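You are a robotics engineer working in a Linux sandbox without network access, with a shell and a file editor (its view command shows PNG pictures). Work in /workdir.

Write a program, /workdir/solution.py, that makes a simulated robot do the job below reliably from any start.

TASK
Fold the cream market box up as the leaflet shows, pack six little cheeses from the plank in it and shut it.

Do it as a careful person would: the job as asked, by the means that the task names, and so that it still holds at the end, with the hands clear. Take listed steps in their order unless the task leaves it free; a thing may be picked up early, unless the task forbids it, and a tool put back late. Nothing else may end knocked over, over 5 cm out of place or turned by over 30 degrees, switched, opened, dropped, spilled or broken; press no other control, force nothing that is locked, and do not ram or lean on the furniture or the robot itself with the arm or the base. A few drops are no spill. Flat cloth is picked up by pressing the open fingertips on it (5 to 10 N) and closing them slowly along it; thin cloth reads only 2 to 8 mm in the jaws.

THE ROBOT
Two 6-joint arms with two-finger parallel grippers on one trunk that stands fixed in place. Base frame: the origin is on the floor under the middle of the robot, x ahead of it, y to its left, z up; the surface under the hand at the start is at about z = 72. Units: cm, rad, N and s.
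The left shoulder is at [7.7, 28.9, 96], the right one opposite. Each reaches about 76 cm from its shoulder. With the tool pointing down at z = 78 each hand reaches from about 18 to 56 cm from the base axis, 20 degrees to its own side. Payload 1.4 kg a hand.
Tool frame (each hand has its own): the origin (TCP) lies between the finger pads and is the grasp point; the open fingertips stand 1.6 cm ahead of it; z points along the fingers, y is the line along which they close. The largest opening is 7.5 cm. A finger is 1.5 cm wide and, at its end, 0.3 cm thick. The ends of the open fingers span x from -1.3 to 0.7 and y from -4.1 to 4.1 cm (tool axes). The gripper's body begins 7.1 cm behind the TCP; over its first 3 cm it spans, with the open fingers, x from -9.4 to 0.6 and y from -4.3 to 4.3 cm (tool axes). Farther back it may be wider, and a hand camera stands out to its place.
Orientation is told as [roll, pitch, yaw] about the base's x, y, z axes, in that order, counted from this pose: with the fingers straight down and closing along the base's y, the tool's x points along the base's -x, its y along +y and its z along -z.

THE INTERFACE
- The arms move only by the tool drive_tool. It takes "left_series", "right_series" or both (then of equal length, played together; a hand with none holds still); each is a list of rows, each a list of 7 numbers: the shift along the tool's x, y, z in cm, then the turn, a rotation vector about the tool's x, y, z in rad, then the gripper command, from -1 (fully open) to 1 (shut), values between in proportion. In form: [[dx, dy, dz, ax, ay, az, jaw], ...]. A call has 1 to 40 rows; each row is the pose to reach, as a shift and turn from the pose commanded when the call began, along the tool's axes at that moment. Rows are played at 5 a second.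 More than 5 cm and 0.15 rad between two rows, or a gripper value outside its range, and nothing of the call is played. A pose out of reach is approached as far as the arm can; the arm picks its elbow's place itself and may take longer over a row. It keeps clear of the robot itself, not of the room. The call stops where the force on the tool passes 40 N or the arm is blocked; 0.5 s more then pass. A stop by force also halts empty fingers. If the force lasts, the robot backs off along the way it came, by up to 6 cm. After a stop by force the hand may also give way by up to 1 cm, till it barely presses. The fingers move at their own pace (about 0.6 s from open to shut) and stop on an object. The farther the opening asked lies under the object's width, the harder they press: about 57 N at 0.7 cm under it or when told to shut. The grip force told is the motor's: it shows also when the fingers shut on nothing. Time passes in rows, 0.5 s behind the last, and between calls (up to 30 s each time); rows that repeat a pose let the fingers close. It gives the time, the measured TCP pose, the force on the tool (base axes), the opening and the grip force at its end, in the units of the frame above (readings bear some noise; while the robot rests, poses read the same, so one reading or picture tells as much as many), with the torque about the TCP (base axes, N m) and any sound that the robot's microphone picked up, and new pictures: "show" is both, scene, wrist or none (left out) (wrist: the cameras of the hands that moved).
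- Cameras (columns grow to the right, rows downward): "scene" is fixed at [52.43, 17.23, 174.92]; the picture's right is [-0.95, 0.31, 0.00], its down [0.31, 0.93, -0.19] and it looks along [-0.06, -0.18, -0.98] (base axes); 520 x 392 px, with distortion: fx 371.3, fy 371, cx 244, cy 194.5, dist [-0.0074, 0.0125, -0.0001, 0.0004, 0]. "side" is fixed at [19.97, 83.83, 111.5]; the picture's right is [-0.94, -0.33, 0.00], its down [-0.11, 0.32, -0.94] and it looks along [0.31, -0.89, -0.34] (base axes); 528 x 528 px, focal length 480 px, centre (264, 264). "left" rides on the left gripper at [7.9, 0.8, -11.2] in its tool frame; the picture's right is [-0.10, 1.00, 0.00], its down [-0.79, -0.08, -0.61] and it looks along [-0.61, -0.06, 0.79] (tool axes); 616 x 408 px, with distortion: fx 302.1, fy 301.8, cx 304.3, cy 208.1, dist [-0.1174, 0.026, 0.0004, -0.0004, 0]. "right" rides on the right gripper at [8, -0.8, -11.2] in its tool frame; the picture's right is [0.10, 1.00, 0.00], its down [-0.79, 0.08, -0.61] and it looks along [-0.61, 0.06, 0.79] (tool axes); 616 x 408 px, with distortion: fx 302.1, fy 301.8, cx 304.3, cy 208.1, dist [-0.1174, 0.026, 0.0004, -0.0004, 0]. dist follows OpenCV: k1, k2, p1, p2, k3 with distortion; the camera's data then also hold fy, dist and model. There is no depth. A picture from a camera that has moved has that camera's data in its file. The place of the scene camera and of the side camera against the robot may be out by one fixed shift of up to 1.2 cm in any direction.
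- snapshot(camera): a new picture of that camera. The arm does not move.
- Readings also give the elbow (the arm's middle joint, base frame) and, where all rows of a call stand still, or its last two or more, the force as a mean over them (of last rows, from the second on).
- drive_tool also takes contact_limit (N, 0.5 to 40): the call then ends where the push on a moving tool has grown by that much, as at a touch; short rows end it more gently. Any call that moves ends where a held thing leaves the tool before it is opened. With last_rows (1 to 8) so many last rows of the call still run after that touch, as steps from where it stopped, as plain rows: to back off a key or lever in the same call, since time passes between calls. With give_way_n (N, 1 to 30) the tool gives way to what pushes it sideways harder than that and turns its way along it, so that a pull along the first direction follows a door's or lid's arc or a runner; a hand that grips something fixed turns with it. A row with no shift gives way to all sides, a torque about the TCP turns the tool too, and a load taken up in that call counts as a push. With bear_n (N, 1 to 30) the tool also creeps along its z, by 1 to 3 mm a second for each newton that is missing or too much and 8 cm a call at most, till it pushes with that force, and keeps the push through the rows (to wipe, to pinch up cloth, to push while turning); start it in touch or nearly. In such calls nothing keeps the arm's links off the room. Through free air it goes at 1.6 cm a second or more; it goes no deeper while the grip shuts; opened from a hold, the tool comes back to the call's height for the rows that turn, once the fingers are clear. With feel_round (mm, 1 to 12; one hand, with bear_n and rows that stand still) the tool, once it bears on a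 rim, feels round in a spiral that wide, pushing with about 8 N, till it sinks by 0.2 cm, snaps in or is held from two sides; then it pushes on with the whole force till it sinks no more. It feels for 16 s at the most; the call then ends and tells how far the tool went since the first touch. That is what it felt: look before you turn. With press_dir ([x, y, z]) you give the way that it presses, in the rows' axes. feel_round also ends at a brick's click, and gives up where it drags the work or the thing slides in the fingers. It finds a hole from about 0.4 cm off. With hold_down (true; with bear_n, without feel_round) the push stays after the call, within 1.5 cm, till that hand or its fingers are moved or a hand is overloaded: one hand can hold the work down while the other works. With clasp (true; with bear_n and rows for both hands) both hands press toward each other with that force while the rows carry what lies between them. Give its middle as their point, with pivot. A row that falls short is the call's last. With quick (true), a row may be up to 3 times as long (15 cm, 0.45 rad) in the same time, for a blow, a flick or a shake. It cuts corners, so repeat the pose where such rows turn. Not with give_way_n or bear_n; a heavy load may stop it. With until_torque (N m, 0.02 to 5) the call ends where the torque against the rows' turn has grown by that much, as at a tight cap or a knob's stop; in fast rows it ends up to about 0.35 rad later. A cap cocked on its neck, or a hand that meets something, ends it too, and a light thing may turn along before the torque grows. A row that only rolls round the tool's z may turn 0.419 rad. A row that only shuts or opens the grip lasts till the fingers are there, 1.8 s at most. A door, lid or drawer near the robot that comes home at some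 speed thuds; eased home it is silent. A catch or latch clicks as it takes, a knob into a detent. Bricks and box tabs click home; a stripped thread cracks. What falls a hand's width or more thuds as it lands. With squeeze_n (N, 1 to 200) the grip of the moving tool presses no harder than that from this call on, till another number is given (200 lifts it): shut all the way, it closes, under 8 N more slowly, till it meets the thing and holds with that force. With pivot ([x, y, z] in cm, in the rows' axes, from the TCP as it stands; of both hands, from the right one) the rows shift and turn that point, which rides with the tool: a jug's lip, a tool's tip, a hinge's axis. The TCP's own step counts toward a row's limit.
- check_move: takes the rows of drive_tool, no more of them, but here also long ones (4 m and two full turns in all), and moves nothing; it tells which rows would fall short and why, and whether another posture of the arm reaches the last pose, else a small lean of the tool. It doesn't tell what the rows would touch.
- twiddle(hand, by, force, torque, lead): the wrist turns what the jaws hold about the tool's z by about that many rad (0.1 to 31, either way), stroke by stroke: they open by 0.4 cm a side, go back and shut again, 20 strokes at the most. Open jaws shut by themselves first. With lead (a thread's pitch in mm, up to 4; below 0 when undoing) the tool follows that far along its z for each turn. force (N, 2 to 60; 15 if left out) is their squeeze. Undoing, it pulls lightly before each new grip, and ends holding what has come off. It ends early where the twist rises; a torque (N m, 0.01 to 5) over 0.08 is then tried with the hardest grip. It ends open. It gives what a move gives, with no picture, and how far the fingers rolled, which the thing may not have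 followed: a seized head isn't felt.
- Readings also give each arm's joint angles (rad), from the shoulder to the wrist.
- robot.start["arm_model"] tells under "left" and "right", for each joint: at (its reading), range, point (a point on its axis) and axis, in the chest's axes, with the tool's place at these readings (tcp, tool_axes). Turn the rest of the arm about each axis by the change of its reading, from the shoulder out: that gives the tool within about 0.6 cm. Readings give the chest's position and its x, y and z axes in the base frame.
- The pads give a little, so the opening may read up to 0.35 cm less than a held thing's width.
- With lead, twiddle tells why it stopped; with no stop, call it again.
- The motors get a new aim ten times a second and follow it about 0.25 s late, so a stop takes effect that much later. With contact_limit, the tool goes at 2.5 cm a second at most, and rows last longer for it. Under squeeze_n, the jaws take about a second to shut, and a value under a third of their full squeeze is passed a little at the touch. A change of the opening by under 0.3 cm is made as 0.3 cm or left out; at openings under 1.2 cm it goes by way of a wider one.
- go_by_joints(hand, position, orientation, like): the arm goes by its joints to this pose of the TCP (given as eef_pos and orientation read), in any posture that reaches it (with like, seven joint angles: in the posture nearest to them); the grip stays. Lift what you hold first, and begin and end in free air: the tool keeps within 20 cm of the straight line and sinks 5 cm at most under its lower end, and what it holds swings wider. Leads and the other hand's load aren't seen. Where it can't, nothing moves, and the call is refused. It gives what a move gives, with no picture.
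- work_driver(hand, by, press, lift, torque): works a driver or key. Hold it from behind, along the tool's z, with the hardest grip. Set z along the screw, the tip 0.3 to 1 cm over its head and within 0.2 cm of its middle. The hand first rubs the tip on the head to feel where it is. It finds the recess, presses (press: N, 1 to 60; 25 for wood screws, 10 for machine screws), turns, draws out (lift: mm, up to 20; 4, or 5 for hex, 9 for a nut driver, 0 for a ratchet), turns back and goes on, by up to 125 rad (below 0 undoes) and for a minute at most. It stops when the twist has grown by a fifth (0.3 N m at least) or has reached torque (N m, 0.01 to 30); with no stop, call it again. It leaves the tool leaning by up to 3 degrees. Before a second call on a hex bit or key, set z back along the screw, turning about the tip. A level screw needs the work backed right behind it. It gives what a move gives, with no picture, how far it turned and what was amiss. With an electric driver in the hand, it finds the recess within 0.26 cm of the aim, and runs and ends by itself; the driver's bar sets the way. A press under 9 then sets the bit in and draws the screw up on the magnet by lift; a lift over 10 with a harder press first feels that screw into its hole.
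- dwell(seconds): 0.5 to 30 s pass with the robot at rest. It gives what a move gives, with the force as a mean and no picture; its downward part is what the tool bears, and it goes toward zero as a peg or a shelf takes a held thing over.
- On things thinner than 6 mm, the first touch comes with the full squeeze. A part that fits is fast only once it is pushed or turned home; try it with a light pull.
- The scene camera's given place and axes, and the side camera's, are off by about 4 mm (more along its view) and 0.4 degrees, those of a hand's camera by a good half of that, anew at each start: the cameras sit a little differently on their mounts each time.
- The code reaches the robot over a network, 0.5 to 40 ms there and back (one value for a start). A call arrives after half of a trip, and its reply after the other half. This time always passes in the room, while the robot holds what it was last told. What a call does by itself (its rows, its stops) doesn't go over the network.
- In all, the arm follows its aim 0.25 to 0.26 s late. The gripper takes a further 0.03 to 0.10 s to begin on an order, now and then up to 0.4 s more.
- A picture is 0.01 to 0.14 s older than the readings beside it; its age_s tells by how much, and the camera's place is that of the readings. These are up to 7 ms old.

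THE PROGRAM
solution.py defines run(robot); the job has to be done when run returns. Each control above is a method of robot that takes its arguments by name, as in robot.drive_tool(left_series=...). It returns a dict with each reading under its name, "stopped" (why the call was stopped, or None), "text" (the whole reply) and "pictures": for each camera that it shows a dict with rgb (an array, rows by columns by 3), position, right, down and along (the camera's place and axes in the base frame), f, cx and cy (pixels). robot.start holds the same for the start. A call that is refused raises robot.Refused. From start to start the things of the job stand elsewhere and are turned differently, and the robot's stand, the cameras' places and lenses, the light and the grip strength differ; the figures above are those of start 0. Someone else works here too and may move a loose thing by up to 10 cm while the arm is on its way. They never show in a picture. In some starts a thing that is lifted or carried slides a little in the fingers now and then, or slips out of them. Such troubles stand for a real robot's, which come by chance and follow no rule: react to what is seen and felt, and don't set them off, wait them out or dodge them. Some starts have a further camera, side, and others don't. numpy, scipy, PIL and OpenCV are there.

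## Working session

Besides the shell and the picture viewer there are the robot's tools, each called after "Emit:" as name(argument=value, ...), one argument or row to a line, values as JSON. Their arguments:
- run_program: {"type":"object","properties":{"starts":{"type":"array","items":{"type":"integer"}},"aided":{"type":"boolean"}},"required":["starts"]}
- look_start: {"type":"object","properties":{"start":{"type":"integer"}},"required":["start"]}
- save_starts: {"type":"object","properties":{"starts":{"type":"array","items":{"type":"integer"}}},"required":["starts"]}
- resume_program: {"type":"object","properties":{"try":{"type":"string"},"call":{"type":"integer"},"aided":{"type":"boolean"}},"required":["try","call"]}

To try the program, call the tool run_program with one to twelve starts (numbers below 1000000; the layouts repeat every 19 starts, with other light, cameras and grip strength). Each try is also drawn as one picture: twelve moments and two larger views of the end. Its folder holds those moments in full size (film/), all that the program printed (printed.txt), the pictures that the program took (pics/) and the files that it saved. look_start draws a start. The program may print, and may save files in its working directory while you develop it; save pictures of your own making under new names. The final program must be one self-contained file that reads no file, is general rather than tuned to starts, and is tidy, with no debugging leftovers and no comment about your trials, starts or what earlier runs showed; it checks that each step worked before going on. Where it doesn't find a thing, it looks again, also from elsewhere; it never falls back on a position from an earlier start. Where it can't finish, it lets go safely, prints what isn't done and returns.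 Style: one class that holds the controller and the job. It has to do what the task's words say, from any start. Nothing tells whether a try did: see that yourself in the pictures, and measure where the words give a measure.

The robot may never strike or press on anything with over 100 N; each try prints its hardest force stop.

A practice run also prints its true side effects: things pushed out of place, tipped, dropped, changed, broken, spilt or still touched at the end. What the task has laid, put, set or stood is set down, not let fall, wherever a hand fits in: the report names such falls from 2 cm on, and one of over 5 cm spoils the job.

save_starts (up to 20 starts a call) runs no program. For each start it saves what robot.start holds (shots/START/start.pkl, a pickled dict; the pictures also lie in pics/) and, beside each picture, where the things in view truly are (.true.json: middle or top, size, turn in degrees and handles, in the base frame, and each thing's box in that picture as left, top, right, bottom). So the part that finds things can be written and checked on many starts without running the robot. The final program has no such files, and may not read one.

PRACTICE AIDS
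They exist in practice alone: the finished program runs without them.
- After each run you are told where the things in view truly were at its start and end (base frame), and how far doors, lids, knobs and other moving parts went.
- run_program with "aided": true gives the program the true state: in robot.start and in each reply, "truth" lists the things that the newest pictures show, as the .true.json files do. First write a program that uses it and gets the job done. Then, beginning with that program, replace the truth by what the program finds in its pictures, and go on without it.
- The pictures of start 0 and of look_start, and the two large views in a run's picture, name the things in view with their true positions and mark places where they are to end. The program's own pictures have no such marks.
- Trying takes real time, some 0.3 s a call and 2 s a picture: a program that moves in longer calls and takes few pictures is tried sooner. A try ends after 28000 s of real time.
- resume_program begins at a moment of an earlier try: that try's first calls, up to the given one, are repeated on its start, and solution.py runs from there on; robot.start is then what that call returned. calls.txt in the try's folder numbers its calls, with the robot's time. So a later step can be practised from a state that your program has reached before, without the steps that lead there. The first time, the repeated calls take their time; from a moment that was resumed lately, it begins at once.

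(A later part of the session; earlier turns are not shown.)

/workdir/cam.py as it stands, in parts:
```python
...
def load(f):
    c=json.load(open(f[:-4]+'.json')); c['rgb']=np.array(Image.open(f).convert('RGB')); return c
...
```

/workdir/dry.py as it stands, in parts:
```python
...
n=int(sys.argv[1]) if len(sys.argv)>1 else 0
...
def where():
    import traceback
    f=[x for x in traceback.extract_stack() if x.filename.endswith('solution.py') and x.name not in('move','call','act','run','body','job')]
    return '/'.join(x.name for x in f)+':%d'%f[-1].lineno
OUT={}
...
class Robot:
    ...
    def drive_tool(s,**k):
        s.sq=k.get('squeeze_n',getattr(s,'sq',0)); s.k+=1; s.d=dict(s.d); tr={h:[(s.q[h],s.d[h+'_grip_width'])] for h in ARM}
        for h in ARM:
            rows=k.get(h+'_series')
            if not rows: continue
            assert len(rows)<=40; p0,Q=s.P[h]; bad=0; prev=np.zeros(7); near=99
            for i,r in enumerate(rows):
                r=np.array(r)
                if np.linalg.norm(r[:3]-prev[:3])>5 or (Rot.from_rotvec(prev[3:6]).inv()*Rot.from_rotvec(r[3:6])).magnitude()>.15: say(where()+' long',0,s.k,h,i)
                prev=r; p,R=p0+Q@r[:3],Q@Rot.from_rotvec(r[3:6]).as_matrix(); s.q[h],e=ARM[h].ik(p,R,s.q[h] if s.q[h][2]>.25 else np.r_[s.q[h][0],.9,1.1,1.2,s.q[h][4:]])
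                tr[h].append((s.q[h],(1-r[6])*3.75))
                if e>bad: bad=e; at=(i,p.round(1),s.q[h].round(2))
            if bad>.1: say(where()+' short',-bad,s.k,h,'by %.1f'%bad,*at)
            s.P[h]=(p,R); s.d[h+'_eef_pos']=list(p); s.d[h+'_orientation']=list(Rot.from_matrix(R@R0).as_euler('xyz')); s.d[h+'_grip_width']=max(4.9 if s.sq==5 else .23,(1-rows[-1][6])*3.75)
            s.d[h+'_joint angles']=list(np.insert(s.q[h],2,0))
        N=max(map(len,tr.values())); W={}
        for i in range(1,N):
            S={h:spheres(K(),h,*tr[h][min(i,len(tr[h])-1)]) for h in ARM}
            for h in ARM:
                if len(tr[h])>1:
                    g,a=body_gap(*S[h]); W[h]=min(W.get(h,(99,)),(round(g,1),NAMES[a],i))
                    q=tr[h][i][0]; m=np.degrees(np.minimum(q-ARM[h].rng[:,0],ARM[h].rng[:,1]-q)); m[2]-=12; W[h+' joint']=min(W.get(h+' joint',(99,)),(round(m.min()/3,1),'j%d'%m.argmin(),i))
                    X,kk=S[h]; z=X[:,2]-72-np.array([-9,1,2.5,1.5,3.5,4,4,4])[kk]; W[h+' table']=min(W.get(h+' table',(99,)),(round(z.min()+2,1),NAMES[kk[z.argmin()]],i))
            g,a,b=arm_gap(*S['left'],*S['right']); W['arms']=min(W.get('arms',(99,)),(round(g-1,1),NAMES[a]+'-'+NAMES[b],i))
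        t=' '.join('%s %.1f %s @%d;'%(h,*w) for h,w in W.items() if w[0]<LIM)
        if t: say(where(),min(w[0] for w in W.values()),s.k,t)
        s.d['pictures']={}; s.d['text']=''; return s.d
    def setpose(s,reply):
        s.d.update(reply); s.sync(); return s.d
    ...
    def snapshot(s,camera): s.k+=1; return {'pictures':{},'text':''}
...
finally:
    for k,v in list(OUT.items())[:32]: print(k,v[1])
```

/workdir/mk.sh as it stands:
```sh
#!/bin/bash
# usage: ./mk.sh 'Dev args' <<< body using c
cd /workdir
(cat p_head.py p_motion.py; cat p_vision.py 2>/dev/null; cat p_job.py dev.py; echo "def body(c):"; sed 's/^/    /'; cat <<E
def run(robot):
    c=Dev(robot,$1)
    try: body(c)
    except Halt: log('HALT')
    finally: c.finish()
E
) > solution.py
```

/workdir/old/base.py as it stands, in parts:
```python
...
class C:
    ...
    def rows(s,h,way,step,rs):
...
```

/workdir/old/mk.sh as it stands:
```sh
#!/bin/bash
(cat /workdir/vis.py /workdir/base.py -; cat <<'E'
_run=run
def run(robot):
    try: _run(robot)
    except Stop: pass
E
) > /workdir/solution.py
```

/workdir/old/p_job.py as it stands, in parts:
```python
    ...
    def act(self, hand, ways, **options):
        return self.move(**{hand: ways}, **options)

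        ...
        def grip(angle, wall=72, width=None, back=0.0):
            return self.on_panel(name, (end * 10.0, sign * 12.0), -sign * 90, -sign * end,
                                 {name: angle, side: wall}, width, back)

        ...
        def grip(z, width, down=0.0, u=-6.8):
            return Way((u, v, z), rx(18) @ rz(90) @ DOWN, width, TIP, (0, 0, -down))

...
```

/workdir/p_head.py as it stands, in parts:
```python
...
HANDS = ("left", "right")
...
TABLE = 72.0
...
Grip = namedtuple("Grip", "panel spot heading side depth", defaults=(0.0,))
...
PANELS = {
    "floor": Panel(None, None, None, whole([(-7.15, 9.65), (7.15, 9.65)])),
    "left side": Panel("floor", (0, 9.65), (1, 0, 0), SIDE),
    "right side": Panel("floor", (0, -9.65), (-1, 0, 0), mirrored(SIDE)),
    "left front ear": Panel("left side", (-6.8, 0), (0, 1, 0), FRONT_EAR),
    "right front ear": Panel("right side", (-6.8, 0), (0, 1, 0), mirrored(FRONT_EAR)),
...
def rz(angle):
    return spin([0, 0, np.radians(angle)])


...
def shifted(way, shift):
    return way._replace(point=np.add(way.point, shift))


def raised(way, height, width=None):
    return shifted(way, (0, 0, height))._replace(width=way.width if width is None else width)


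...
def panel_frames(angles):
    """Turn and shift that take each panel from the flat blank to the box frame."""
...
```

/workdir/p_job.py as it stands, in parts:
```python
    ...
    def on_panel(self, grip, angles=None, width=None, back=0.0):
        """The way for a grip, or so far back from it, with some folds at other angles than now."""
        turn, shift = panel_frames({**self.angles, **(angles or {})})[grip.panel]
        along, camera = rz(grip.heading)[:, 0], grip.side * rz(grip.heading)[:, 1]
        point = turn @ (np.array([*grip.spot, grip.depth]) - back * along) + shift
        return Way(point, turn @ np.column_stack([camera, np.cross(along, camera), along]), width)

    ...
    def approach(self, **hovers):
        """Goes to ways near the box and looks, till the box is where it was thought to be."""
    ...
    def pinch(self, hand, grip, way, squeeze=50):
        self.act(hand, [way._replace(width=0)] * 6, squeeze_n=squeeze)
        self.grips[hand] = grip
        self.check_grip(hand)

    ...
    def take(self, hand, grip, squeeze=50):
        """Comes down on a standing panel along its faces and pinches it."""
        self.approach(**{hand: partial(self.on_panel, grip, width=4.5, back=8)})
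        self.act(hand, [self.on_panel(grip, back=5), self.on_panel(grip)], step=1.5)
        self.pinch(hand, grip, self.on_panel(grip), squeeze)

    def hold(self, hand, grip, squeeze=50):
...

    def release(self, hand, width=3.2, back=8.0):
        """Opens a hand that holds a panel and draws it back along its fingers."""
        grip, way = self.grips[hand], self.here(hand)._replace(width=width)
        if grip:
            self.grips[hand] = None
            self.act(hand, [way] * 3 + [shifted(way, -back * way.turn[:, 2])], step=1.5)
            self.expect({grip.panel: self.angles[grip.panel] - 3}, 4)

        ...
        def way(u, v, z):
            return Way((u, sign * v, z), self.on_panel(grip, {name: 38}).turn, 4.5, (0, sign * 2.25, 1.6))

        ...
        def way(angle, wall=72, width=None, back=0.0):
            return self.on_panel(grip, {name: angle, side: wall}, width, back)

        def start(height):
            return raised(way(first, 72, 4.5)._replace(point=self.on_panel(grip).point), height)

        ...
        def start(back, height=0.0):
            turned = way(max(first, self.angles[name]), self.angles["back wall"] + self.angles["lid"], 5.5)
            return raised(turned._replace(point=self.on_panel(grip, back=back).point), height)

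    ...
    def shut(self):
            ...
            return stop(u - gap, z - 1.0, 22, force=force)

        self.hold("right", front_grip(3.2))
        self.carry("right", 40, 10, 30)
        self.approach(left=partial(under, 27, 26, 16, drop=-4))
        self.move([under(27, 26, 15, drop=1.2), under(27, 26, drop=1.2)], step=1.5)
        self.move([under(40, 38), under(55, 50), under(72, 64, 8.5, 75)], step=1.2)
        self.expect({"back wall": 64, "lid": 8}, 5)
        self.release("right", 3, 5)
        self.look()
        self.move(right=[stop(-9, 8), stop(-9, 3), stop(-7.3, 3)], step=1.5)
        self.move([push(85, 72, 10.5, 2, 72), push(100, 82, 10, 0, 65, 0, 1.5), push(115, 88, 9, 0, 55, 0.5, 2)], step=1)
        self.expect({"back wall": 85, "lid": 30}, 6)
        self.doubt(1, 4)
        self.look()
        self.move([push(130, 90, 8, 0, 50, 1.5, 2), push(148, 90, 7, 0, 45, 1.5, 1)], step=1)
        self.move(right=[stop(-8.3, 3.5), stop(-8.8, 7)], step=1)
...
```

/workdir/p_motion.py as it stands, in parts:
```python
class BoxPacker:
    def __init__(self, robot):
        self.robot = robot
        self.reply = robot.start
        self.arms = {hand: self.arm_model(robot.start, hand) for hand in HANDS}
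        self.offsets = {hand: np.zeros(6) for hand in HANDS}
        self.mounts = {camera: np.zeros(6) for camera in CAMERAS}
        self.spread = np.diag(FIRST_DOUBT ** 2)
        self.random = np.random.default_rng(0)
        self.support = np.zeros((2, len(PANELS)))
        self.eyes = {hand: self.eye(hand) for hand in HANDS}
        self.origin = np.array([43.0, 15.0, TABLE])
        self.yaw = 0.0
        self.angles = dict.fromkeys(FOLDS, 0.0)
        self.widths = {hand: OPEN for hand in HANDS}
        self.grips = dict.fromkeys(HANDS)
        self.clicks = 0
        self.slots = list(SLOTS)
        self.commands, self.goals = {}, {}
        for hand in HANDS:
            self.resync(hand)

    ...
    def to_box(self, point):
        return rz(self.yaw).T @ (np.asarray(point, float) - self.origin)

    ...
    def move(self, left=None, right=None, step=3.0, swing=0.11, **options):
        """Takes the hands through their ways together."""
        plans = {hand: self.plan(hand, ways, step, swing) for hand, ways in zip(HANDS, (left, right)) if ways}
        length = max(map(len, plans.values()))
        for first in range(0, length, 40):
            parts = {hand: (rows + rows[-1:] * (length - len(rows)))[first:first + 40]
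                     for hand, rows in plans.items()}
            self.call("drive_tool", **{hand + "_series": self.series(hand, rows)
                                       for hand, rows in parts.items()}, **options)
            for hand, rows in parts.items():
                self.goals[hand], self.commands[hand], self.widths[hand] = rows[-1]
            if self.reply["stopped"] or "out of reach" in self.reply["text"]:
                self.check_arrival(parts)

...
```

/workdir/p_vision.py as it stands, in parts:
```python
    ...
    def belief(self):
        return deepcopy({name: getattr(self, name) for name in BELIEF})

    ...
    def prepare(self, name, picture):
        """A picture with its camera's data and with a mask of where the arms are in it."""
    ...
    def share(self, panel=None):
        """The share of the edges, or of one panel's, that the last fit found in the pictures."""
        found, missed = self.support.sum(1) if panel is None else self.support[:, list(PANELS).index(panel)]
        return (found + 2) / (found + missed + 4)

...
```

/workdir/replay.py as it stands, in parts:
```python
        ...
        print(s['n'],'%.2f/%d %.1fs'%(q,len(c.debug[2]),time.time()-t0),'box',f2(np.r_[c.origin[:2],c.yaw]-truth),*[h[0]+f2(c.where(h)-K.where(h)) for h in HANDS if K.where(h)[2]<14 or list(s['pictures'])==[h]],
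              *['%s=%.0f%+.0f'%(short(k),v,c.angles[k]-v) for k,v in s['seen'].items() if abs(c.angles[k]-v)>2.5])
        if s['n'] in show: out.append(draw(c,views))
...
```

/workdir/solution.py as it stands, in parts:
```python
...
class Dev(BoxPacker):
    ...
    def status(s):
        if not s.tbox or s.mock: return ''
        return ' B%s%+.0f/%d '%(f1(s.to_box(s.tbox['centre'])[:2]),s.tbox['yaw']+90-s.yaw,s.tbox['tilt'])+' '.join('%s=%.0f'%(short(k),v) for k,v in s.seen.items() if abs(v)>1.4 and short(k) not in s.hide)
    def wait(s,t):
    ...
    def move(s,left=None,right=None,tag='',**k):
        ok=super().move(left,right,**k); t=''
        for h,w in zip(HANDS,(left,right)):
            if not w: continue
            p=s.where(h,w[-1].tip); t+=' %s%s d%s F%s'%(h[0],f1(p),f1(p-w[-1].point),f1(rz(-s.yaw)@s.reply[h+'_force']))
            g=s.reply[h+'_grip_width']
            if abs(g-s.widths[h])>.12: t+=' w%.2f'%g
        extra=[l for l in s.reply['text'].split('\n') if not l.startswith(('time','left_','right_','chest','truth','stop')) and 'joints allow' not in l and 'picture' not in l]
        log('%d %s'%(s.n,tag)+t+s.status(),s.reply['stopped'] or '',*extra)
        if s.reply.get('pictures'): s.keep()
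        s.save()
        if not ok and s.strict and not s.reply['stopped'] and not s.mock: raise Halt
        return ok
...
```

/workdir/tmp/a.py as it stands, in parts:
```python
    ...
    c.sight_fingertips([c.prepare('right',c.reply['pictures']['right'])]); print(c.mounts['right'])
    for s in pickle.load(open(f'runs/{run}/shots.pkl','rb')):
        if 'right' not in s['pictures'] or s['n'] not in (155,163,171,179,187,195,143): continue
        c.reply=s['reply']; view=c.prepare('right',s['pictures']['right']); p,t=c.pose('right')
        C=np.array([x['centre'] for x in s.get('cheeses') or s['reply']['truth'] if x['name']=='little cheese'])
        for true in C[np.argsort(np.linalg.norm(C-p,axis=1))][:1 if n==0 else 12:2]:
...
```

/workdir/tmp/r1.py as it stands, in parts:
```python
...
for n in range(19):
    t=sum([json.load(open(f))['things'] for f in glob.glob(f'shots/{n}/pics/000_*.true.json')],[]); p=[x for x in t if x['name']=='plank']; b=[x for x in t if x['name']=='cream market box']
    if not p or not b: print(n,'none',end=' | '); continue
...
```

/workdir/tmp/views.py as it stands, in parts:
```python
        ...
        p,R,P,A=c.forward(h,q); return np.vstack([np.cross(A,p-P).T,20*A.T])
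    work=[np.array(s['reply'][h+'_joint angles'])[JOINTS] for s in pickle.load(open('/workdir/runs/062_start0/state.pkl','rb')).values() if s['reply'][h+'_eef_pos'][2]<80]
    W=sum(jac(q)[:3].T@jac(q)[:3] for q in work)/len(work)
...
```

```bash
cd /workdir && cat > dev.py <<'E'
# ---------------------------------------------------------------- development only
import pickle, glob, copy, os, sys, time
np.set_printoptions(precision=2,suppress=True,linewidth=200)
LOG=open('log.txt','w')
def log(*a): print(*a,file=LOG,flush=True)
def f1(v): return '('+' '.join('%.1f'%x for x in v).replace('-0.0','0').replace('0.0','0')+')' if max(map(abs,v))<9.9 else '('+' '.join('%.1f'%x for x in v)+')'
def short(k): return ''.join(x[0] for x in k.split()).upper()
class Halt(Exception): pass
def caller():
    f=sys._getframe(2)
    while f.f_code.co_name in('move','act','travel','look','update','swing','check_arrival'): f=f.f_back
    return '%s+%d'%(f.f_code.co_name,f.f_lineno-f.f_code.co_firstlineno)
class Dev(BoxPacker):
    def __init__(s,robot,resume=None,until=None,tries=4):
        s.n=0; s.states={}; s.true={}; s.shots=[]; s.tbox=None; s.seen={}; s.ch=[]; s.title=None; s.t0=time.time()
        if resume:
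            s.robot=robot; key=robot.start['time_s']; found=[]
            for run,call in resume if isinstance(resume,list) else [resume]:
                for d in glob.glob('/workdir/runs/%s*/state.pkl'%run):
                    S=pickle.load(open(d,'rb'))
                    if call in S: found.append((abs(S[call]['reply']['time_s']-key),call,{k:v for k,v in S.items() if k<=call}))
            _,call,s.states=min(found,key=lambda x:x[0])
            s.__dict__.update(copy.deepcopy(s.states[call])); s.n=call
            if 'mock' in robot.start: s.reply=robot.setpose(s.reply)
            elif 'left_eef_pos' in robot.start: s.reply=robot.start
        else: super().__init__(robot)
        s.mock='mock' in robot.start; s.until=until; s.tries=tries; s.t0=time.time(); s.note(robot.start)
    def save(s):
        d={k:v for k,v in s.__dict__.items() if k not in('robot','states','reply','shots','debug')}
        d['reply']={k:v for k,v in s.reply.items() if k not in('pictures','arm_model','truth')}
        s.states[s.n]=copy.deepcopy(d)
    def finish(s):
        pickle.dump(s.states,open('state.pkl','wb')); pickle.dump(s.shots,open('shots.pkl','wb')); log('END real %.0f robot %.0f'%(time.time()-s.t0,s.reply['time_s']),time.strftime('%X'))
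    def note(s,reply):
        t=reply.get('truth'); s.seen={}; s.ch=[]
        for x in (t['things'] if isinstance(t,dict) else t) if t else []:
            if x['name']=='cream market box': s.tbox=x
            if x['name']=='little cheese': s.ch.append(x)
            if 'now' in x: s.seen[x['name'][17:]]=x['now']
        s.true.update(s.seen)
    def call(s,control,**a):
        s.n+=1; super().call(control,**a); s.note(s.reply)
    def status(s,all=True):
        if not s.tbox or s.mock: return ''
        t=' B%s%+.0f'%(f1(s.to_box(s.tbox['centre'])[:2]),s.tbox['yaw']+90-s.yaw)+('/%d'%s.tbox['tilt'] if s.tbox['tilt']>1 else '')
        if all:
            old=getattr(s,'told',{}); new={k:v for k,v in s.seen.items() if abs(v-old.get(k,0))>2.5}; s.told={**old,**new}
            return t+' '+' '.join('%s=%.0f'%(short(k),v) for k,v in new.items())
        return t+' '+' '.join('%s=%.0f%+.0f'%(short(k),v,s.angles[k]-v) for k,v in s.seen.items() if abs(s.angles[k]-v)>3.5)
    def wait(s,t):
        super().wait(t); s.save()
    def move(s,left=None,right=None,**k):
        try: super().move(left,right,**k)
        finally:
            t=''
            for h,w in zip(HANDS,(left,right)):
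                if not w: continue
                p=s.where(h,w[-1].tip); t+=' %s%s d%s F(%d %d %d)'%(h[0],f1(p),f1(p-w[-1].point),*np.round(rz(-s.yaw)@s.reply[h+'_force']))
                g=s.reply[h+'_grip_width']
                if abs(g-s.widths[h])>.12: t+=' w%.2f'%g
            extra=[l for l in s.reply['text'].split('\n') if not l.startswith(('time','left_','right_','chest','truth','stop')) and 'joints allow' not in l and 'picture' not in l]
            log('%d %s'%(s.n,caller())+t+s.status(),'!!'+s.reply['stopped'] if s.reply['stopped'] else '',*['!!'+e for e in extra if e]); s.save()
    def view(s,name):
        s.n+=1
        if s.mock: s.robot.snapshot(camera=name); return SimpleNamespace(name=name)
        r=s.robot.snapshot(camera=name); seen=s.seen; s.note(r); s.seen={**seen,**s.seen}
        v=s.prepare(name,r['pictures'][name]); v.n=s.n; s.save(); return v
    def shot(s,kind,views,**k):
        s.shots.append(dict(kind=kind,n=s.n,views=[(v.name,v.n) for v in views],belief=s.belief(),reply={k:v for k,v in s.reply.items() if k not in('pictures','text')},seen=dict(s.seen),true=dict(s.true),box=s.tbox,cheeses=s.ch,eyes=s.eyes,**k))
    def update(s,views):
        if s.mock: s.support[0]=99; s.save(); return
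        s.shot('look',views); t=time.time(); o=np.r_[s.origin[:2],s.yaw]
        super().update(views)
        log('%d   look %s %.2f/%d moved%s'%(s.n,caller(),s.share(),s.support.sum(),f1(np.r_[s.origin[:2],s.yaw]-o))+s.status(False),*['%s?%.1f'%(short(k),s.share(k)) for k in PANELS if s.share(k)<.5],'slow %.0f'%(time.time()-t) if time.time()-t>2 else ''); s.save()
    def search(s,view,reach):
        if not s.mock: return super().search(view,reach)
        s.origin=np.array([*s.tbox['centre'][:2],TABLE]); s.yaw=s.tbox['yaw']+90
        if os.environ.get('POSE'): x,y,s.yaw=eval(os.environ['POSE']); s.origin[:2]=x,y
    def sight_fingertips(s,views):
        if s.mock: return
        s.shot('tips',views); super().sight_fingertips(views); h=views[0].name; log('  calibrated',h,f1(np.degrees(s.offsets[h])),s.mounts[h][:3],np.degrees(s.mounts[h][3:]))
    def loose_cheeses(s,view):
        if s.mock: return [np.array([x,y,73.]) for x in(34,44,55) for y in(-8,-19.5)][6-len(s.slots):]
        s.shot('loose',[view]); r=super().loose_cheeses(view); log('  loose',len(r),'true',*[f1(s.to_box(x['centre']))+('T%d'%x['tilt'] if x['tilt']>3 else '') for x in s.ch]); return r
    def refine_cheese(s,views,foot,*a):
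        if s.mock: return foot,1
        s.shot('cheese',views,foot=foot); f,q=super().refine_cheese(views,foot,*a)
        log('  cheese %.2f'%q,f1(f),'shift',f1(f-foot),*['true'+f1(x['centre']-f-(0,0,1.2)) for x in s.ch if np.linalg.norm(x['centre']-f)<4]); return f,q
    def attempt(s,title,step):
        if s.until=='done': raise Halt
        s.title=title; log('==',title,'t=%.0f'%s.reply['time_s']); s.save()
        def tried(n=[0]):
            if n[0]>=s.tries: raise Halt
            n[0]+=1
            try: step()
            except Failed as e: log('FAILED',title,e); raise
        ok=super().attempt(title,tried)
        if title==s.until: s.until='done'
        return ok
    def go(s,first):
        steps=s.steps(); names=list(steps)
        for title in names[names.index(first):]:
            if not s.attempt(title,steps[title]): log('GAVE UP'); return
E
python3 - <<'E'
s=open('/workdir/dry.py').read()
s=s.replace("x.name not in('move','call','act','run','body','job')","x.name not in('move','call','act','run','body','job','attempt','tried','go')")
s=s.replace("s.d[h+'_grip_width']=max(4.9 if s.sq==5 else .23,(1-rows[-1][6])*3.75)","s.d[h+'_grip_width']=max(4.9 if s.sq==5 else .23,(1-rows[-1][6])*3.75)")
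s=s.replace("s.d['pictures']={}; s.d['text']=''; return s.d","s.d['pictures']={}; s.d['text']='heard: click, click' if s.sq==13 else ''; s.d['stopped']=None; return s.d")
s=s.replace("for k,v in list(OUT.items())[:32]","for k,v in list(OUT.items())[:45]")
open('/workdir/dry.py','w').write(s)
E
./mk.sh '' <<'E'
c.run()
E
time python3 dry.py 0 2
```

```text
The box is folded, packed and shut.
fold_ear:960 75 left joint 1.9 j5 @25;
fold_ear/release:836 104 right 1.0 cam @9;
fold_ear/approach:800 106 right 1.1 cam @1;
raise_front/release:836 144 right joint 0.8 j3 @9;
raise_back/hold/release:836 short 169 left by 1.2 8 [49.  21.8 83.1] [0.16 1.25 0.49 1.54 1.53 0.15]
raise_back/hold/release:836 169 left joint 0.0 j3 @9;
fold_lid_part/approach:800 196 left joint 1.3 j4 @14;
fold_lid_part:1111 213 left table 1.1 cam @4;
fold_lid_part:1114 216 left table 1.0 rail @22;
shut:1220 353 arms 0.2 tip-tip @9;
shut:1221 354 arms -0.1 tip-tip @1;
shut:1222 355 arms 0.7 tip-tip @1;
shut:1223 356 arms 1.9 tip-tip @1;Traceback (most recent call last):
  File "/workdir/dry.py", line 57, in <module>
    try: runpy.run_path('/workdir/solution.py')['run'](Robot()); print('dry ok')
         ~~~~~~~~~~~~~~~~~~~~~~~~~~~~~~~~~~~~~~~~~~~~~^^^^^^^^^
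  File "/workdir/solution.py", line 1419, in run
    finally: c.finish()
             ~~~~~~~~^^
  File "/workdir/solution.py", line 1342, in finish
    pickle.dump(s.states,open('state.pkl','wb')); pickle.dump(s.shots,open('shots.pkl','wb')); log('END real %.0f robot %.0f'%(time.time()-s.t0,s.reply['time_s']),time.strftime('%X'))
    ~~~~~~~~~~~^^^^^^^^^^^^^^^^^^^^^^^^^^^^^^^^^
_pickle.PicklingError: Can't pickle <class '<run_path>.Grip'>: import of module '<run_path>' failed

real	0m4.527s
user	0m4.661s
sys	0m0.052s
```

```bash
cd /workdir && python3 - <<'E'
s=open('p_job.py').read()
s=s.replace('''        self.approach(**{hand: partial(self.on_panel, grip, width=4.5, back=8)})
        self.act(hand, [self.on_panel(grip, back=5), self.on_panel(grip)], step=1.5)
        self.pinch(hand, grip, self.on_panel(grip), squeeze)
''','''        def way(height):
            up = panel_frames(self.angles)[grip.panel][0] @ np.cross((0, 0, 1), PANELS[grip.panel].axis)
            return shifted(self.on_panel(grip, width=4.5), height * up)

        self.approach(**{hand: partial(way, 7)})
        self.act(hand, [way(4.5), way(0)], step=1.5)
        self.pinch(hand, grip, way(0), squeeze)
''')
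s=s.replace('''    def release(self, hand, width=3.2, back=8.0):
        """Opens a hand that holds a panel and draws it back along its fingers."""''','''    def release(self, hand, width=3.2, rise=7.0):
        """Opens a hand that holds a wall and lifts it off."""''')
s=s.replace("[shifted(way, -back * way.turn[:, 2])], step=1.5)\n            self.expect","[raised(way, rise)], step=1.5)\n            self.expect")
s=s.replace('self.release("right", 3, 5)','self.release("right", 3, 4)')
open('p_job.py','w').write(s)
s=open('dev.py').read()
s=s.replace("        s.states[s.n]=copy.deepcopy(d)","        d['grips']={h:g and tuple(g) for h,g in s.grips.items()}\n        s.states[s.n]=copy.deepcopy(d)")
s=s.replace("s.n=call\n","s.n=call; s.grips={h:g and Grip(*g) for h,g in s.grips.items()}\n")
open('dev.py','w').write(s)
E
./mk.sh '' <<'E'
c.run()
E
python3 dry.py 0 2; ./mk.sh 'until="raise the right side"' <<'E'
c.run()
E
for p in 45.7,16.7,30 41.6,15.3,24 41,12,33 41.3,18.6,-31 48,12,-33 41,12,-33 48,19,33 48,19,-33 41,19,33 48,12,0; do echo "-- $p"; POSE=$p python3 dry.py 0 2 | grep -v "dry ok"; done
```

```text
The box is folded, packed and shut.
dry ok
fold_ear:964 75 left joint 1.9 j5 @25;
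fold_lid_part/approach:800 196 left joint 1.3 j4 @14;
fold_lid_part:1115 213 left table 1.1 cam @4;
fold_lid_part:1118 216 left table 1.0 rail @22;
shut:1224 353 arms 0.2 tip-tip @9;
shut:1225 354 arms -0.1 tip-tip @1;
shut:1226 355 arms 0.7 tip-tip @1;
shut:1227 356 arms 1.9 tip-tip @1;
-- 45.7,16.7,30
-- 41.6,15.3,24
-- 41,12,33
lift_blank:895 41 left 1.0 cam @17; left joint 0.6 j2 @15;
lift_blank:897 42 left -0.5 wrist @2; left joint 1.7 j2 @1;
lift_blank/pinch:809 43 left -0.5 wrist @1; left joint 1.7 j2 @1;
lift_blank:899 44 left 1.7 wrist @1; left joint 1.8 j2 @1;
lift_blank:903 48 left 0.3 wrist @6;
-- 41.3,18.6,-31
raise_side:935 53 arms 1.6 fore-flank @16;
-- 48,12,-33
lift_blank/approach:800 short 35 left by 3.2 15 [51.7 24.6 82.5] [ 0.08  1.36  0.26  1.54  1.34 -0.53]
lift_blank/approach:800 35 left joint 0.0 j3 @10;
lift_blank:893 short 39 left by 2.1 0 [51.7 24.5 81.2] [ 0.08  1.37  0.3   1.54  1.34 -0.53]
lift_blank:893 39 left joint 0.0 j3 @1;
-- 41,12,-33
-- 48,19,33
lift_blank:893 39 right table -0.1 cam @12;
lift_blank:902 47 right table 1.0 cam @1;
-- 48,19,-33
lift_blank/approach:800 short 35 left by 4.1 8 [51.7 31.6 82.5] [-0.05  1.36  0.26  1.54  1.37 -0.66]
lift_blank/approach:800 35 left joint 0.0 j3 @9;
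lift_blank:893 short 39 left by 3.2 0 [51.7 31.5 81.2] [-0.05  1.38  0.28  1.54  1.37 -0.66]
lift_blank:893 39 left joint 0.0 j3 @1;
lift_blank:895 41 left joint 0.4 j3 @17;
-- 41,19,33
lift_blank:895 41 left 0.8 cam @17; left joint 1.7 j2 @13;
lift_blank:897 42 left 1.2 wrist @2;
lift_blank/pinch:809 43 left 1.2 wrist @1;
lift_blank:903 48 left 1.8 wrist @6;
-- 48,12,0
```

Emit:
run_program(
  starts=[4,7,12,14,15,16],
  aided=true,
)

```text
start 4: the program ran to its end; ended at 154 s after 67 calls; force stops 0; side effects: cheese box right side is still touched; picture: runs/064_start4/film.png
truly, at the start (base frame, cm): cream market box middle [44.7, 12.8, 72.1], turned -66.0 degrees; little cheese middle [51.9, -18.3, 74.2], turned 62.0 degrees; cream market box inside top [44.8, 12.9, 72.3], turned -66.0 degrees; little cheese middle [43.7, -17.7, 74.2], turned 115.0 degrees; little cheese middle [35.5, -17.1, 74.2], turned -9.0 degrees; little cheese middle [52.5, -9.9, 74.2], turned -60.0 degrees; little cheese middle [36.1, -8.7, 74.2], turned -63.0 degrees; little cheese middle [44.3, -9.3, 74.2], turned -166.0 degrees; cream market box inner wall middle [30.8, 6.7, 72.1], turned to 0.0 degrees (shut 90.0, open 0.0); cream market box wall top middle [33.3, 7.8, 72.1], turned to 0.0 degrees (shut 90.0, open 0.0); cream market box front wall middle [35.8, 8.9, 72.1], turned to -0.0 degrees (shut 90.0, open 0.0); plank middle [44.0, -13.5, 72.5], turned -94.0 degrees; cream market box left front ear middle [30.9, 20.0, 72.1], turned to -0.0 degrees (shut 90.0, open 0.0); cream market box right front ear middle [40.6, -2.2, 72.1], turned to -0.0 degrees (shut 90.0, open 0.0); cream market box left side middle [39.8, 23.9, 72.1], turned to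 -0.0 degrees (shut 90.0, open 0.0); cream market box right side middle [49.5, 1.7, 72.1], turned to 0.0 degrees (shut 90.0, open 0.0)
truly, at the end (base frame, cm): cream market box middle [39.4, 12.0, 72.2], turned -69.0 degrees; little cheese middle [51.9, -18.3, 74.2], turned 62.0 degrees; cream market box inside top [39.6, 12.0, 72.3], turned -69.0 degrees; little cheese middle [43.7, -17.7, 74.2], turned 115.0 degrees; little cheese middle [35.5, -17.1, 74.2], turned -9.0 degrees; little cheese middle [52.5, -9.9, 74.2], turned -60.0 degrees; little cheese middle [36.1, -8.7, 74.2], turned -63.0 degrees; little cheese middle [44.3, -9.3, 74.2], turned -166.0 degrees; cream market box right side middle [42.9, 2.9, 74.6], turned to 89.0 degrees (shut 90.0, open 0.0); cream market box right front ear middle [33.9, -0.7, 74.6], turned to -1.1 degrees (shut 90.0, open 0.0); cream market box right back ear middle [51.9, 6.4, 74.6], turned to -1.0 degrees (shut 90.0, open 0.0); cream market box front wall middle [30.5, 8.5, 72.2], turned to 0.0 degrees (shut 90.0, open 0.0); cream market box back wall middle [48.4, 15.5, 72.2], turned to 0.8 degrees (shut 90.0, open 0.0); cream market box wall top middle [27.9, 7.5, 72.2], turned to -0.0 degrees (shut 90.0, open 0.0); plank middle [44.0, -13.5, 72.5], turned -94.0 degrees; cream market box inner wall middle [25.3, 6.5, 72.2], turned to -0.0 degrees (shut 90.0, open 0.0)
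truly, parts that move: cream market box inner wall turns from 90 (shut) to 0 (open) degrees: 0 at the start, 0 to 0 on the way, -0 at the end; cream market box wall top turns from 90 (shut) to 0 (open) degrees: 0 at the start, 0 to 0 on the way, -0 at the end; cream market box front wall turns from 90 (shut) to 0 (open) degrees: -0 at the start, -0.2 to 1.7 on the way, 0 at the end; cream market box left front ear turns from 90 (shut) to 0 (open) degrees: -0 at the start, -9.6 to -0 on the way, -1.1 at the end; cream market box right front ear turns from 90 (shut) to 0 (open) degrees: -0 at the start, -8.4 to 0.1 on the way, -1.1 at the end; cream market box left side turns from 90 (shut) to 0 (open) degrees: -0 at the start, -0 to 140.8 on the way, 83.5 at the end; cream market box right side turns from 90 (shut) to 0 (open) degrees: 0 at the start, 0 to 140.2 on the way, 89 at the end; cream market box left back ear turns from 90 (shut) to 0 (open) degrees: 0 at the start, -9.8 to 0 on the way, -1.1 at the end

start 7: the program ran to its end; ended at 155 s after 67 calls; force stops 0; side effects: cheese box right side is still touched; picture: runs/064_start7/film.png
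truly, at the start (base frame, cm): cream market box middle [41.6, 15.3, 72.1], turned -66.0 degrees; little cheese middle [53.2, -9.3, 74.2], turned -56.0 degrees; cream market box inside top [41.8, 15.4, 72.3], turned -66.0 degrees; little cheese middle [36.8, -9.3, 74.2], turned -59.0 degrees; little cheese middle [53.2, -17.7, 74.2], turned 66.0 degrees; little cheese middle [45.0, -17.7, 74.2], turned 120.0 degrees; little cheese middle [45.0, -9.3, 74.2], turned -162.0 degrees; little cheese middle [36.8, -17.7, 74.2], turned -5.0 degrees; cream market box wall top middle [30.2, 10.3, 72.1], turned to 0.0 degrees (shut 90.0, open 0.0); cream market box front wall middle [32.8, 11.4, 72.1], turned to -0.0 degrees (shut 90.0, open 0.0); cream market box inner wall middle [27.7, 9.2, 72.1], turned to 0.0 degrees (shut 90.0, open 0.0); cream market box right front ear middle [37.5, 0.3, 72.1], turned to -0.0 degrees (shut 90.0, open 0.0); cream market box left front ear middle [27.8, 22.5, 72.1], turned to -0.0 degrees (shut 90.0, open 0.0); plank middle [45.0, -13.5, 72.5], turned -90.0 degrees; cream market box right side middle [46.5, 4.2, 72.1], turned to 0.0 degrees (shut 90.0, open 0.0); cream market box left side middle [36.7, 26.4, 72.1], turned to -0.0 degrees (shut 90.0, open 0.0)
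truly, at the end (base frame, cm): cream market box middle [38.4, 12.9, 72.1], turned -67.0 degrees; little cheese middle [53.2, -9.3, 74.2], turned -56.0 degrees; cream market box inside top [38.5, 12.9, 72.3], turned -67.0 degrees; little cheese middle [36.8, -9.3, 74.2], turned -59.0 degrees; little cheese middle [53.2, -17.7, 74.2], turned 66.0 degrees; little cheese middle [45.0, -17.7, 74.2], turned 120.0 degrees; little cheese middle [45.0, -9.3, 74.2], turned -162.0 degrees; little cheese middle [36.8, -17.7, 74.2], turned -5.0 degrees; cream market box right side middle [42.2, 4.0, 74.6], turned to 88.6 degrees (shut 90.0, open 0.0); cream market box right front ear middle [33.3, 0.1, 74.6], turned to -1.0 degrees (shut 90.0, open 0.0); cream market box right back ear middle [51.0, 7.7, 74.6], turned to -1.0 degrees (shut 90.0, open 0.0); cream market box front wall middle [29.5, 9.1, 72.2], turned to 0.0 degrees (shut 90.0, open 0.0); cream market box back wall middle [47.2, 16.7, 72.2], turned to 0.8 degrees (shut 90.0, open 0.0); cream market box wall top middle [27.0, 8.0, 72.2], turned to 0.0 degrees (shut 90.0, open 0.0); cream market box inner wall middle [24.5, 6.9, 72.2], turned to -0.0 degrees (shut 90.0, open 0.0); plank middle [45.0, -13.5, 72.5], turned -90.0 degrees
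truly, parts that move: cream market box wall top turns from 90 (shut) to 0 (open) degrees: 0 at the start, 0 to 0 on the way, 0 at the end; cream market box front wall turns from 90 (shut) to 0 (open) degrees: -0 at the start, -0 to 1.6 on the way, 0 at the end; cream market box inner wall turns from 90 (shut) to 0 (open) degrees: 0 at the start, 0 to 0 on the way, -0 at the end; cream market box right front ear turns from 90 (shut) to 0 (open) degrees: -0 at the start, -7.7 to 0.1 on the way, -1 at the end; cream market box left front ear turns from 90 (shut) to 0 (open) degrees: -0 at the start, -9 to -0 on the way, -1 at the end; cream market box right side turns from 90 (shut) to 0 (open) degrees: 0 at the start, 0 to 139.9 on the way, 88.6 at the end; cream market box left side turns from 90 (shut) to 0 (open) degrees: -0 at the start, -0 to 140.5 on the way, 83.4 at the end; cream market box left back ear turns from 90 (shut) to 0 (open) degrees: 0 at the start, -9.3 to 0 on the way, -1 at the end

start 12: the program ran to its end; ended at 152 s after 67 calls; force stops 0; side effects: cheese box right side is still touched; picture: runs/064_start12/film.png
truly, at the start (base frame, cm): cream market box middle [43.2, 17.0, 72.1], turned -113.0 degrees; little cheese middle [51.8, -19.2, 74.2], turned 55.0 degrees; cream market box inside top [43.4, 16.9, 72.3], turned -113.0 degrees; little cheese middle [35.7, -16.2, 74.2], turned -15.0 degrees; little cheese middle [37.2, -7.9, 74.2], turned -70.0 degrees; little cheese middle [43.7, -17.7, 74.2], turned 109.0 degrees; little cheese middle [53.3, -10.9, 74.2], turned -67.0 degrees; little cheese middle [45.2, -9.4, 74.2], turned -172.0 degrees; plank middle [44.5, -13.5, 72.5], turned -100.0 degrees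; cream market box right front ear middle [29.5, 9.7, 72.1], turned to -0.0 degrees (shut 90.0, open 0.0); cream market box right back ear middle [47.2, 2.1, 72.1], turned to 0.0 degrees (shut 90.0, open 0.0); cream market box front wall middle [34.4, 20.8, 72.1], turned to -0.0 degrees (shut 90.0, open 0.0); cream market box right side middle [38.4, 5.8, 72.1], turned to 0.0 degrees (shut 90.0, open 0.0); cream market box wall top middle [31.8, 21.9, 72.1], turned to 0.0 degrees (shut 90.0, open 0.0); cream market box inner wall middle [29.3, 23.0, 72.1], turned to 0.0 degrees (shut 90.0, open 0.0); cream market box right lid wing middle [56.3, -0.7, 72.1], turned to 0.0 degrees (shut 90.0, open 0.0)
truly, at the end (base frame, cm): cream market box middle [38.1, 12.2, 72.2], turned -69.0 degrees; little cheese middle [51.8, -19.2, 74.2], turned 55.0 degrees; cream market box inside top [38.3, 12.2, 72.3], turned -69.0 degrees; little cheese middle [35.7, -16.2, 74.2], turned -15.0 degrees; little cheese middle [37.2, -7.9, 74.2], turned -70.0 degrees; little cheese middle [43.7, -17.7, 74.2], turned 109.0 degrees; little cheese middle [53.3, -10.9, 74.2], turned -67.0 degrees; little cheese middle [45.2, -9.4, 74.2], turned -172.0 degrees; cream market box right side middle [41.7, 3.1, 74.6], turned to 89.0 degrees (shut 90.0, open 0.0); cream market box right front ear middle [32.6, -0.5, 74.6], turned to -1.0 degrees (shut 90.0, open 0.0); cream market box right back ear middle [50.6, 6.6, 74.6], turned to -1.0 degrees (shut 90.0, open 0.0); cream market box front wall middle [29.2, 8.6, 72.2], turned to 0.1 degrees (shut 90.0, open 0.0); cream market box back wall middle [47.1, 15.7, 72.2], turned to 0.8 degrees (shut 90.0, open 0.0); cream market box wall top middle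 [26.6, 7.6, 72.2], turned to 0.0 degrees (shut 90.0, open 0.0); plank middle [44.5, -13.5, 72.5], turned -100.0 degrees; cream market box inner wall middle [24.0, 6.6, 72.2], turned to -0.0 degrees (shut 90.0, open 0.0)
truly, parts that move: cream market box right front ear turns from 90 (shut) to 0 (open) degrees: -0 at the start, -8.9 to 0.5 on the way, -1 at the end; cream market box right back ear turns from 90 (shut) to 0 (open) degrees: 0 at the start, -9.2 to 0.1 on the way, -1 at the end; cream market box front wall turns from 90 (shut) to 0 (open) degrees: -0 at the start, -0 to 1.1 on the way, 0.1 at the end; cream market box right side turns from 90 (shut) to 0 (open) degrees: 0 at the start, 0 to 140.4 on the way, 89 at the end; cream market box wall top turns from 90 (shut) to 0 (open) degrees: 0 at the start, 0 to 0 on the way, 0 at the end; cream market box inner wall turns from 90 (shut) to 0 (open) degrees: 0 at the start, 0 to 0 on the way, -0 at the end; cream market box right lid wing turns from 90 (shut) to 0 (open) degrees: 0 at the start, 0 to 1.4 on the way, 1.4 at the end; cream market box left front ear turns from 90 (shut) to 0 (open) degrees: -0 at the start, -11.8 to -0 on the way, -1 at the end

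start 14: the program ran to its end; ended at 152 s after 67 calls; force stops 0; side effects: cheese box right side is still touched; picture: runs/064_start14/film.png
truly, at the start (base frame, cm): cream market box middle [45.7, 16.7, 72.1], turned -60.0 degrees; little cheese middle [53.2, -17.7, 74.2], turned 66.0 degrees; cream market box inside top [45.9, 16.8, 72.3], turned -60.0 degrees; little cheese middle [36.8, -17.7, 74.2], turned -5.0 degrees; little cheese middle [45.0, -17.7, 74.2], turned 120.0 degrees; little cheese middle [36.8, -9.3, 74.2], turned -59.0 degrees; little cheese middle [45.0, -9.3, 74.2], turned -162.0 degrees; little cheese middle [53.2, -9.3, 74.2], turned -56.0 degrees; cream market box inner wall middle [32.6, 9.1, 72.1], turned to 0.0 degrees (shut 90.0, open 0.0); cream market box wall top middle [35.0, 10.4, 72.1], turned to 0.0 degrees (shut 90.0, open 0.0); cream market box front wall middle [37.4, 11.8, 72.1], turned to -0.0 degrees (shut 90.0, open 0.0); cream market box right front ear middle [43.4, 1.3, 72.1], turned to -0.0 degrees (shut 90.0, open 0.0); cream market box left front ear middle [31.2, 22.2, 72.1], turned to -0.0 degrees (shut 90.0, open 0.0); plank middle [45.0, -13.5, 72.5], turned -90.0 degrees; cream market box right side middle [51.8, 6.2, 72.1], turned to 0.0 degrees (shut 90.0, open 0.0); cream market box left side middle [39.6, 27.2, 72.1], turned to -0.0 degrees (shut 90.0, open 0.0)
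truly, at the end (base frame, cm): cream market box middle [37.8, 13.4, 72.1], turned -66.0 degrees; little cheese middle [53.2, -17.7, 74.2], turned 66.0 degrees; cream market box inside top [37.9, 13.5, 72.3], turned -66.0 degrees; little cheese middle [36.8, -17.7, 74.2], turned -5.0 degrees; little cheese middle [45.0, -17.7, 74.2], turned 120.0 degrees; little cheese middle [36.8, -9.3, 74.2], turned -59.0 degrees; little cheese middle [45.0, -9.3, 74.2], turned -162.0 degrees; little cheese middle [53.2, -9.3, 74.2], turned -56.0 degrees; cream market box right side middle [41.7, 4.5, 74.6], turned to 89.0 degrees (shut 90.0, open 0.0); cream market box right front ear middle [32.8, 0.6, 74.6], turned to -1.0 degrees (shut 90.0, open 0.0); cream market box right back ear middle [50.5, 8.4, 74.6], turned to -1.2 degrees (shut 90.0, open 0.0); cream market box front wall middle [29.0, 9.5, 72.2], turned to 0.1 degrees (shut 90.0, open 0.0); cream market box back wall middle [46.6, 17.3, 72.2], turned to 0.8 degrees (shut 90.0, open 0.0); cream market box wall top middle [26.4, 8.4, 72.2], turned to 0.0 degrees (shut 90.0, open 0.0); cream market box inner wall middle [23.9, 7.3, 72.2], turned to 0.0 degrees (shut 90.0, open 0.0); plank middle [45.0, -13.5, 72.5], turned -90.0 degrees
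truly, parts that move: cream market box inner wall turns from 90 (shut) to 0 (open) degrees: 0 at the start, 0 to 0 on the way, 0 at the end; cream market box wall top turns from 90 (shut) to 0 (open) degrees: 0 at the start, 0 to 0 on the way, 0 at the end; cream market box front wall turns from 90 (shut) to 0 (open) degrees: -0 at the start, -0 to 1.8 on the way, 0.1 at the end; cream market box right front ear turns from 90 (shut) to 0 (open) degrees: -0 at the start, -7.9 to 0.3 on the way, -1 at the end; cream market box left front ear turns from 90 (shut) to 0 (open) degrees: -0 at the start, -10.7 to -0 on the way, -1 at the end; cream market box right side turns from 90 (shut) to 0 (open) degrees: 0 at the start, 0 to 140 on the way, 89 at the end; cream market box left side turns from 90 (shut) to 0 (open) degrees: -0 at the start, -0 to 141.3 on the way, 83.8 at the end; cream market box left back ear turns from 90 (shut) to 0 (open) degrees: 0 at the start, -11 to 0 on the way, -1 at the end

start 15: the program ran to its end; ended at 154 s after 67 calls; force stops 0; side effects: cheese box right side is still touched; picture: runs/064_start15/film.png
truly, at the start (base frame, cm): cream market box middle [48.2, 17.1, 72.1], turned -74.0 degrees; little cheese middle [50.9, -9.5, 74.2], turned -58.0 degrees; cream market box inside top [48.3, 17.1, 72.3], turned -74.0 degrees; little cheese middle [34.5, -9.0, 74.2], turned -61.0 degrees; little cheese middle [42.5, -17.7, 74.2], turned 118.0 degrees; little cheese middle [34.3, -17.4, 74.2], turned -6.0 degrees; little cheese middle [50.7, -17.9, 74.2], turned 64.0 degrees; little cheese middle [42.7, -9.3, 74.2], turned -163.0 degrees; cream market box inner wall middle [33.6, 12.9, 72.1],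 turned to 0.0 degrees (shut 90.0, open 0.0); cream market box wall top middle [36.3, 13.6, 72.1], turned to 0.0 degrees (shut 90.0, open 0.0); cream market box front wall middle [38.9, 14.4, 72.1], turned to -0.0 degrees (shut 90.0, open 0.0); cream market box right front ear middle [42.2, 2.7, 72.1], turned to -0.0 degrees (shut 90.0, open 0.0); plank middle [42.6, -13.5, 72.5], turned -92.0 degrees; cream market box left front ear middle [35.5, 26.0, 72.1], turned to -0.0 degrees (shut 90.0, open 0.0); cream market box right side middle [51.5, 5.4, 72.1], turned to 0.0 degrees (shut 90.0, open 0.0); cream market box left side middle [44.8, 28.7, 72.1], turned to -0.0 degrees (shut 90.0, open 0.0)
truly, at the end (base frame, cm): cream market box middle [39.3, 12.7, 72.2], turned -67.0 degrees; little cheese middle [50.9, -9.5, 74.2], turned -58.0 degrees; cream market box inside top [39.5, 12.7, 72.3], turned -67.0 degrees; little cheese middle [34.5, -9.0, 74.2], turned -61.0 degrees; little cheese middle [42.5, -17.7, 74.2], turned 118.0 degrees; little cheese middle [34.3, -17.4, 74.2], turned -6.0 degrees; little cheese middle [50.7, -17.9, 74.2], turned 64.0 degrees; little cheese middle [42.7, -9.3, 74.2], turned -163.0 degrees; cream market box right side middle [43.2, 3.7, 74.6], turned to 88.9 degrees (shut 90.0, open 0.0); cream market box right front ear middle [34.2, -0.2, 74.6], turned to -1.1 degrees (shut 90.0, open 0.0); cream market box right back ear middle [52.0, 7.5, 74.6], turned to -1.2 degrees (shut 90.0, open 0.0); cream market box front wall middle [30.5, 8.9, 72.2], turned to 0.0 degrees (shut 90.0, open 0.0); cream market box back wall middle [48.2, 16.4, 72.2], turned to 1.0 degrees (shut 90.0, open 0.0); cream market box wall top middle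 [27.9, 7.8, 72.2], turned to 0.0 degrees (shut 90.0, open 0.0); plank middle [42.6, -13.5, 72.5], turned -92.0 degrees; cream market box inner wall middle [25.4, 6.7, 72.2], turned to 0.0 degrees (shut 90.0, open 0.0)
truly, parts that move: cream market box inner wall turns from 90 (shut) to 0 (open) degrees: 0 at the start, 0 to 0 on the way, 0 at the end; cream market box wall top turns from 90 (shut) to 0 (open) degrees: 0 at the start, 0 to 0 on the way, 0 at the end; cream market box front wall turns from 90 (shut) to 0 (open) degrees: -0 at the start, -0 to 1.1 on the way, 0 at the end; cream market box right front ear turns from 90 (shut) to 0 (open) degrees: -0 at the start, -8.4 to 0.3 on the way, -1.1 at the end; cream market box left front ear turns from 90 (shut) to 0 (open) degrees: -0 at the start, -9 to -0 on the way, -1 at the end; cream market box right side turns from 90 (shut) to 0 (open) degrees: 0 at the start, 0 to 140.2 on the way, 88.9 at the end; cream market box left side turns from 90 (shut) to 0 (open) degrees: -0 at the start, -0 to 140.5 on the way, 83.3 at the end; cream market box left back ear turns from 90 (shut) to 0 (open) degrees: 0 at the start, -9.3 to 0 on the way, -1.1 at the end

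start 16: the program ran to its end; ended at 208 s after 94 calls; force stops 0; side effects: cheese box right side is still touched; picture: runs/064_start16/film.png
truly, at the start (base frame, cm): cream market box middle [41.3, 18.6, 72.1], turned -121.0 degrees; little cheese middle [53.2, -17.7, 74.2], turned 66.0 degrees; cream market box inside top [41.4, 18.5, 72.3], turned -121.0 degrees; little cheese middle [53.2, -9.3, 74.2], turned -56.0 degrees; little cheese middle [36.8, -9.3, 74.2], turned -59.0 degrees; little cheese middle [36.8, -17.7, 74.2], turned -5.0 degrees; little cheese middle [45.0, -17.7, 74.2], turned 120.0 degrees; little cheese middle [45.0, -9.3, 74.2], turned -162.0 degrees; cream market box right side middle [34.9, 8.2, 72.1], turned to 0.0 degrees (shut 90.0, open 0.0); cream market box right front ear middle [26.6, 13.3, 72.1], turned to -0.0 degrees (shut 90.0, open 0.0); plank middle [45.0, -13.5, 72.5], turned -90.0 degrees; cream market box right back ear middle [43.1, 3.3, 72.1], turned to 0.0 degrees (shut 90.0, open 0.0); cream market box front wall middle [33.0, 23.6, 72.1], turned to -0.0 degrees (shut 90.0, open 0.0); cream market box wall top middle [30.7, 25.1, 72.1], turned to 0.0 degrees (shut 90.0, open 0.0); cream market box inner wall middle [28.3, 26.5, 72.1], turned to 0.0 degrees (shut 90.0, open 0.0); cream market box back wall middle [49.5, 13.6, 72.1], turned to -0.0 degrees (shut 90.0, open 0.0)
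truly, at the end (base frame, cm): cream market box middle [41.0, 12.3, 72.1], turned -69.0 degrees; little cheese middle [53.2, -17.7, 74.2], turned 66.0 degrees; cream market box inside top [41.1, 12.4, 72.3], turned -69.0 degrees; little cheese middle [53.2, -9.3, 74.2], turned -56.0 degrees; little cheese middle [36.8, -9.3, 74.2], turned -59.0 degrees; little cheese middle [36.8, -17.7, 74.2], turned -5.0 degrees; little cheese middle [45.0, -17.7, 74.2], turned 120.0 degrees; little cheese middle [45.0, -9.3, 74.2], turned -162.0 degrees; cream market box right side middle [44.5, 3.3, 74.6], turned to 89.2 degrees (shut 90.0, open 0.0); cream market box right front ear middle [35.4, -0.3, 74.6], turned to -1.0 degrees (shut 90.0, open 0.0); cream market box right back ear middle [53.4, 6.7, 74.6], turned to -1.4 degrees (shut 90.0, open 0.0); cream market box front wall middle [32.0, 8.8, 72.2], turned to 0.0 degrees (shut 90.0, open 0.0); cream market box back wall middle [49.9, 15.8, 72.2], turned to 1.1 degrees (shut 90.0, open 0.0); cream market box wall top middle [29.4, 7.8, 72.2], turned to -0.0 degrees (shut 90.0, open 0.0); plank middle [45.0, -13.5, 72.5], turned -90.0 degrees; cream market box inner wall middle [26.8, 6.8, 72.2], turned to -0.0 degrees (shut 90.0, open 0.0)
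truly, parts that move: cream market box right side turns from 90 (shut) to 0 (open) degrees: 0 at the start, 0 to 140.2 on the way, 89.2 at the end; cream market box right front ear turns from 90 (shut) to 0 (open) degrees: -0 at the start, -8.5 to 0.3 on the way, -1 at the end; cream market box right back ear turns from 90 (shut) to 0 (open) degrees: 0 at the start, -8.7 to 0.2 on the way, -1.4 at the end; cream market box front wall turns from 90 (shut) to 0 (open) degrees: -0 at the start, -0 to 1.3 on the way, 0 at the end; cream market box wall top turns from 90 (shut) to 0 (open) degrees: 0 at the start, -0.1 to 0 on the way, -0 at the end; cream market box inner wall turns from 90 (shut) to 0 (open) degrees: 0 at the start, 0 to 0 on the way, -0 at the end; cream market box back wall turns from 90 (shut) to 0 (open) degrees: -0 at the start, -0 to 15.8 on the way, 1.1 at the end; cream market box left front ear turns from 90 (shut) to 0 (open) degrees: -0 at the start, -11.1 to -0 on the way, -0.7 at the end
Failed to lift the blank: the left hand has no hold.
Failed to raise the right side: the box is not seen.
```

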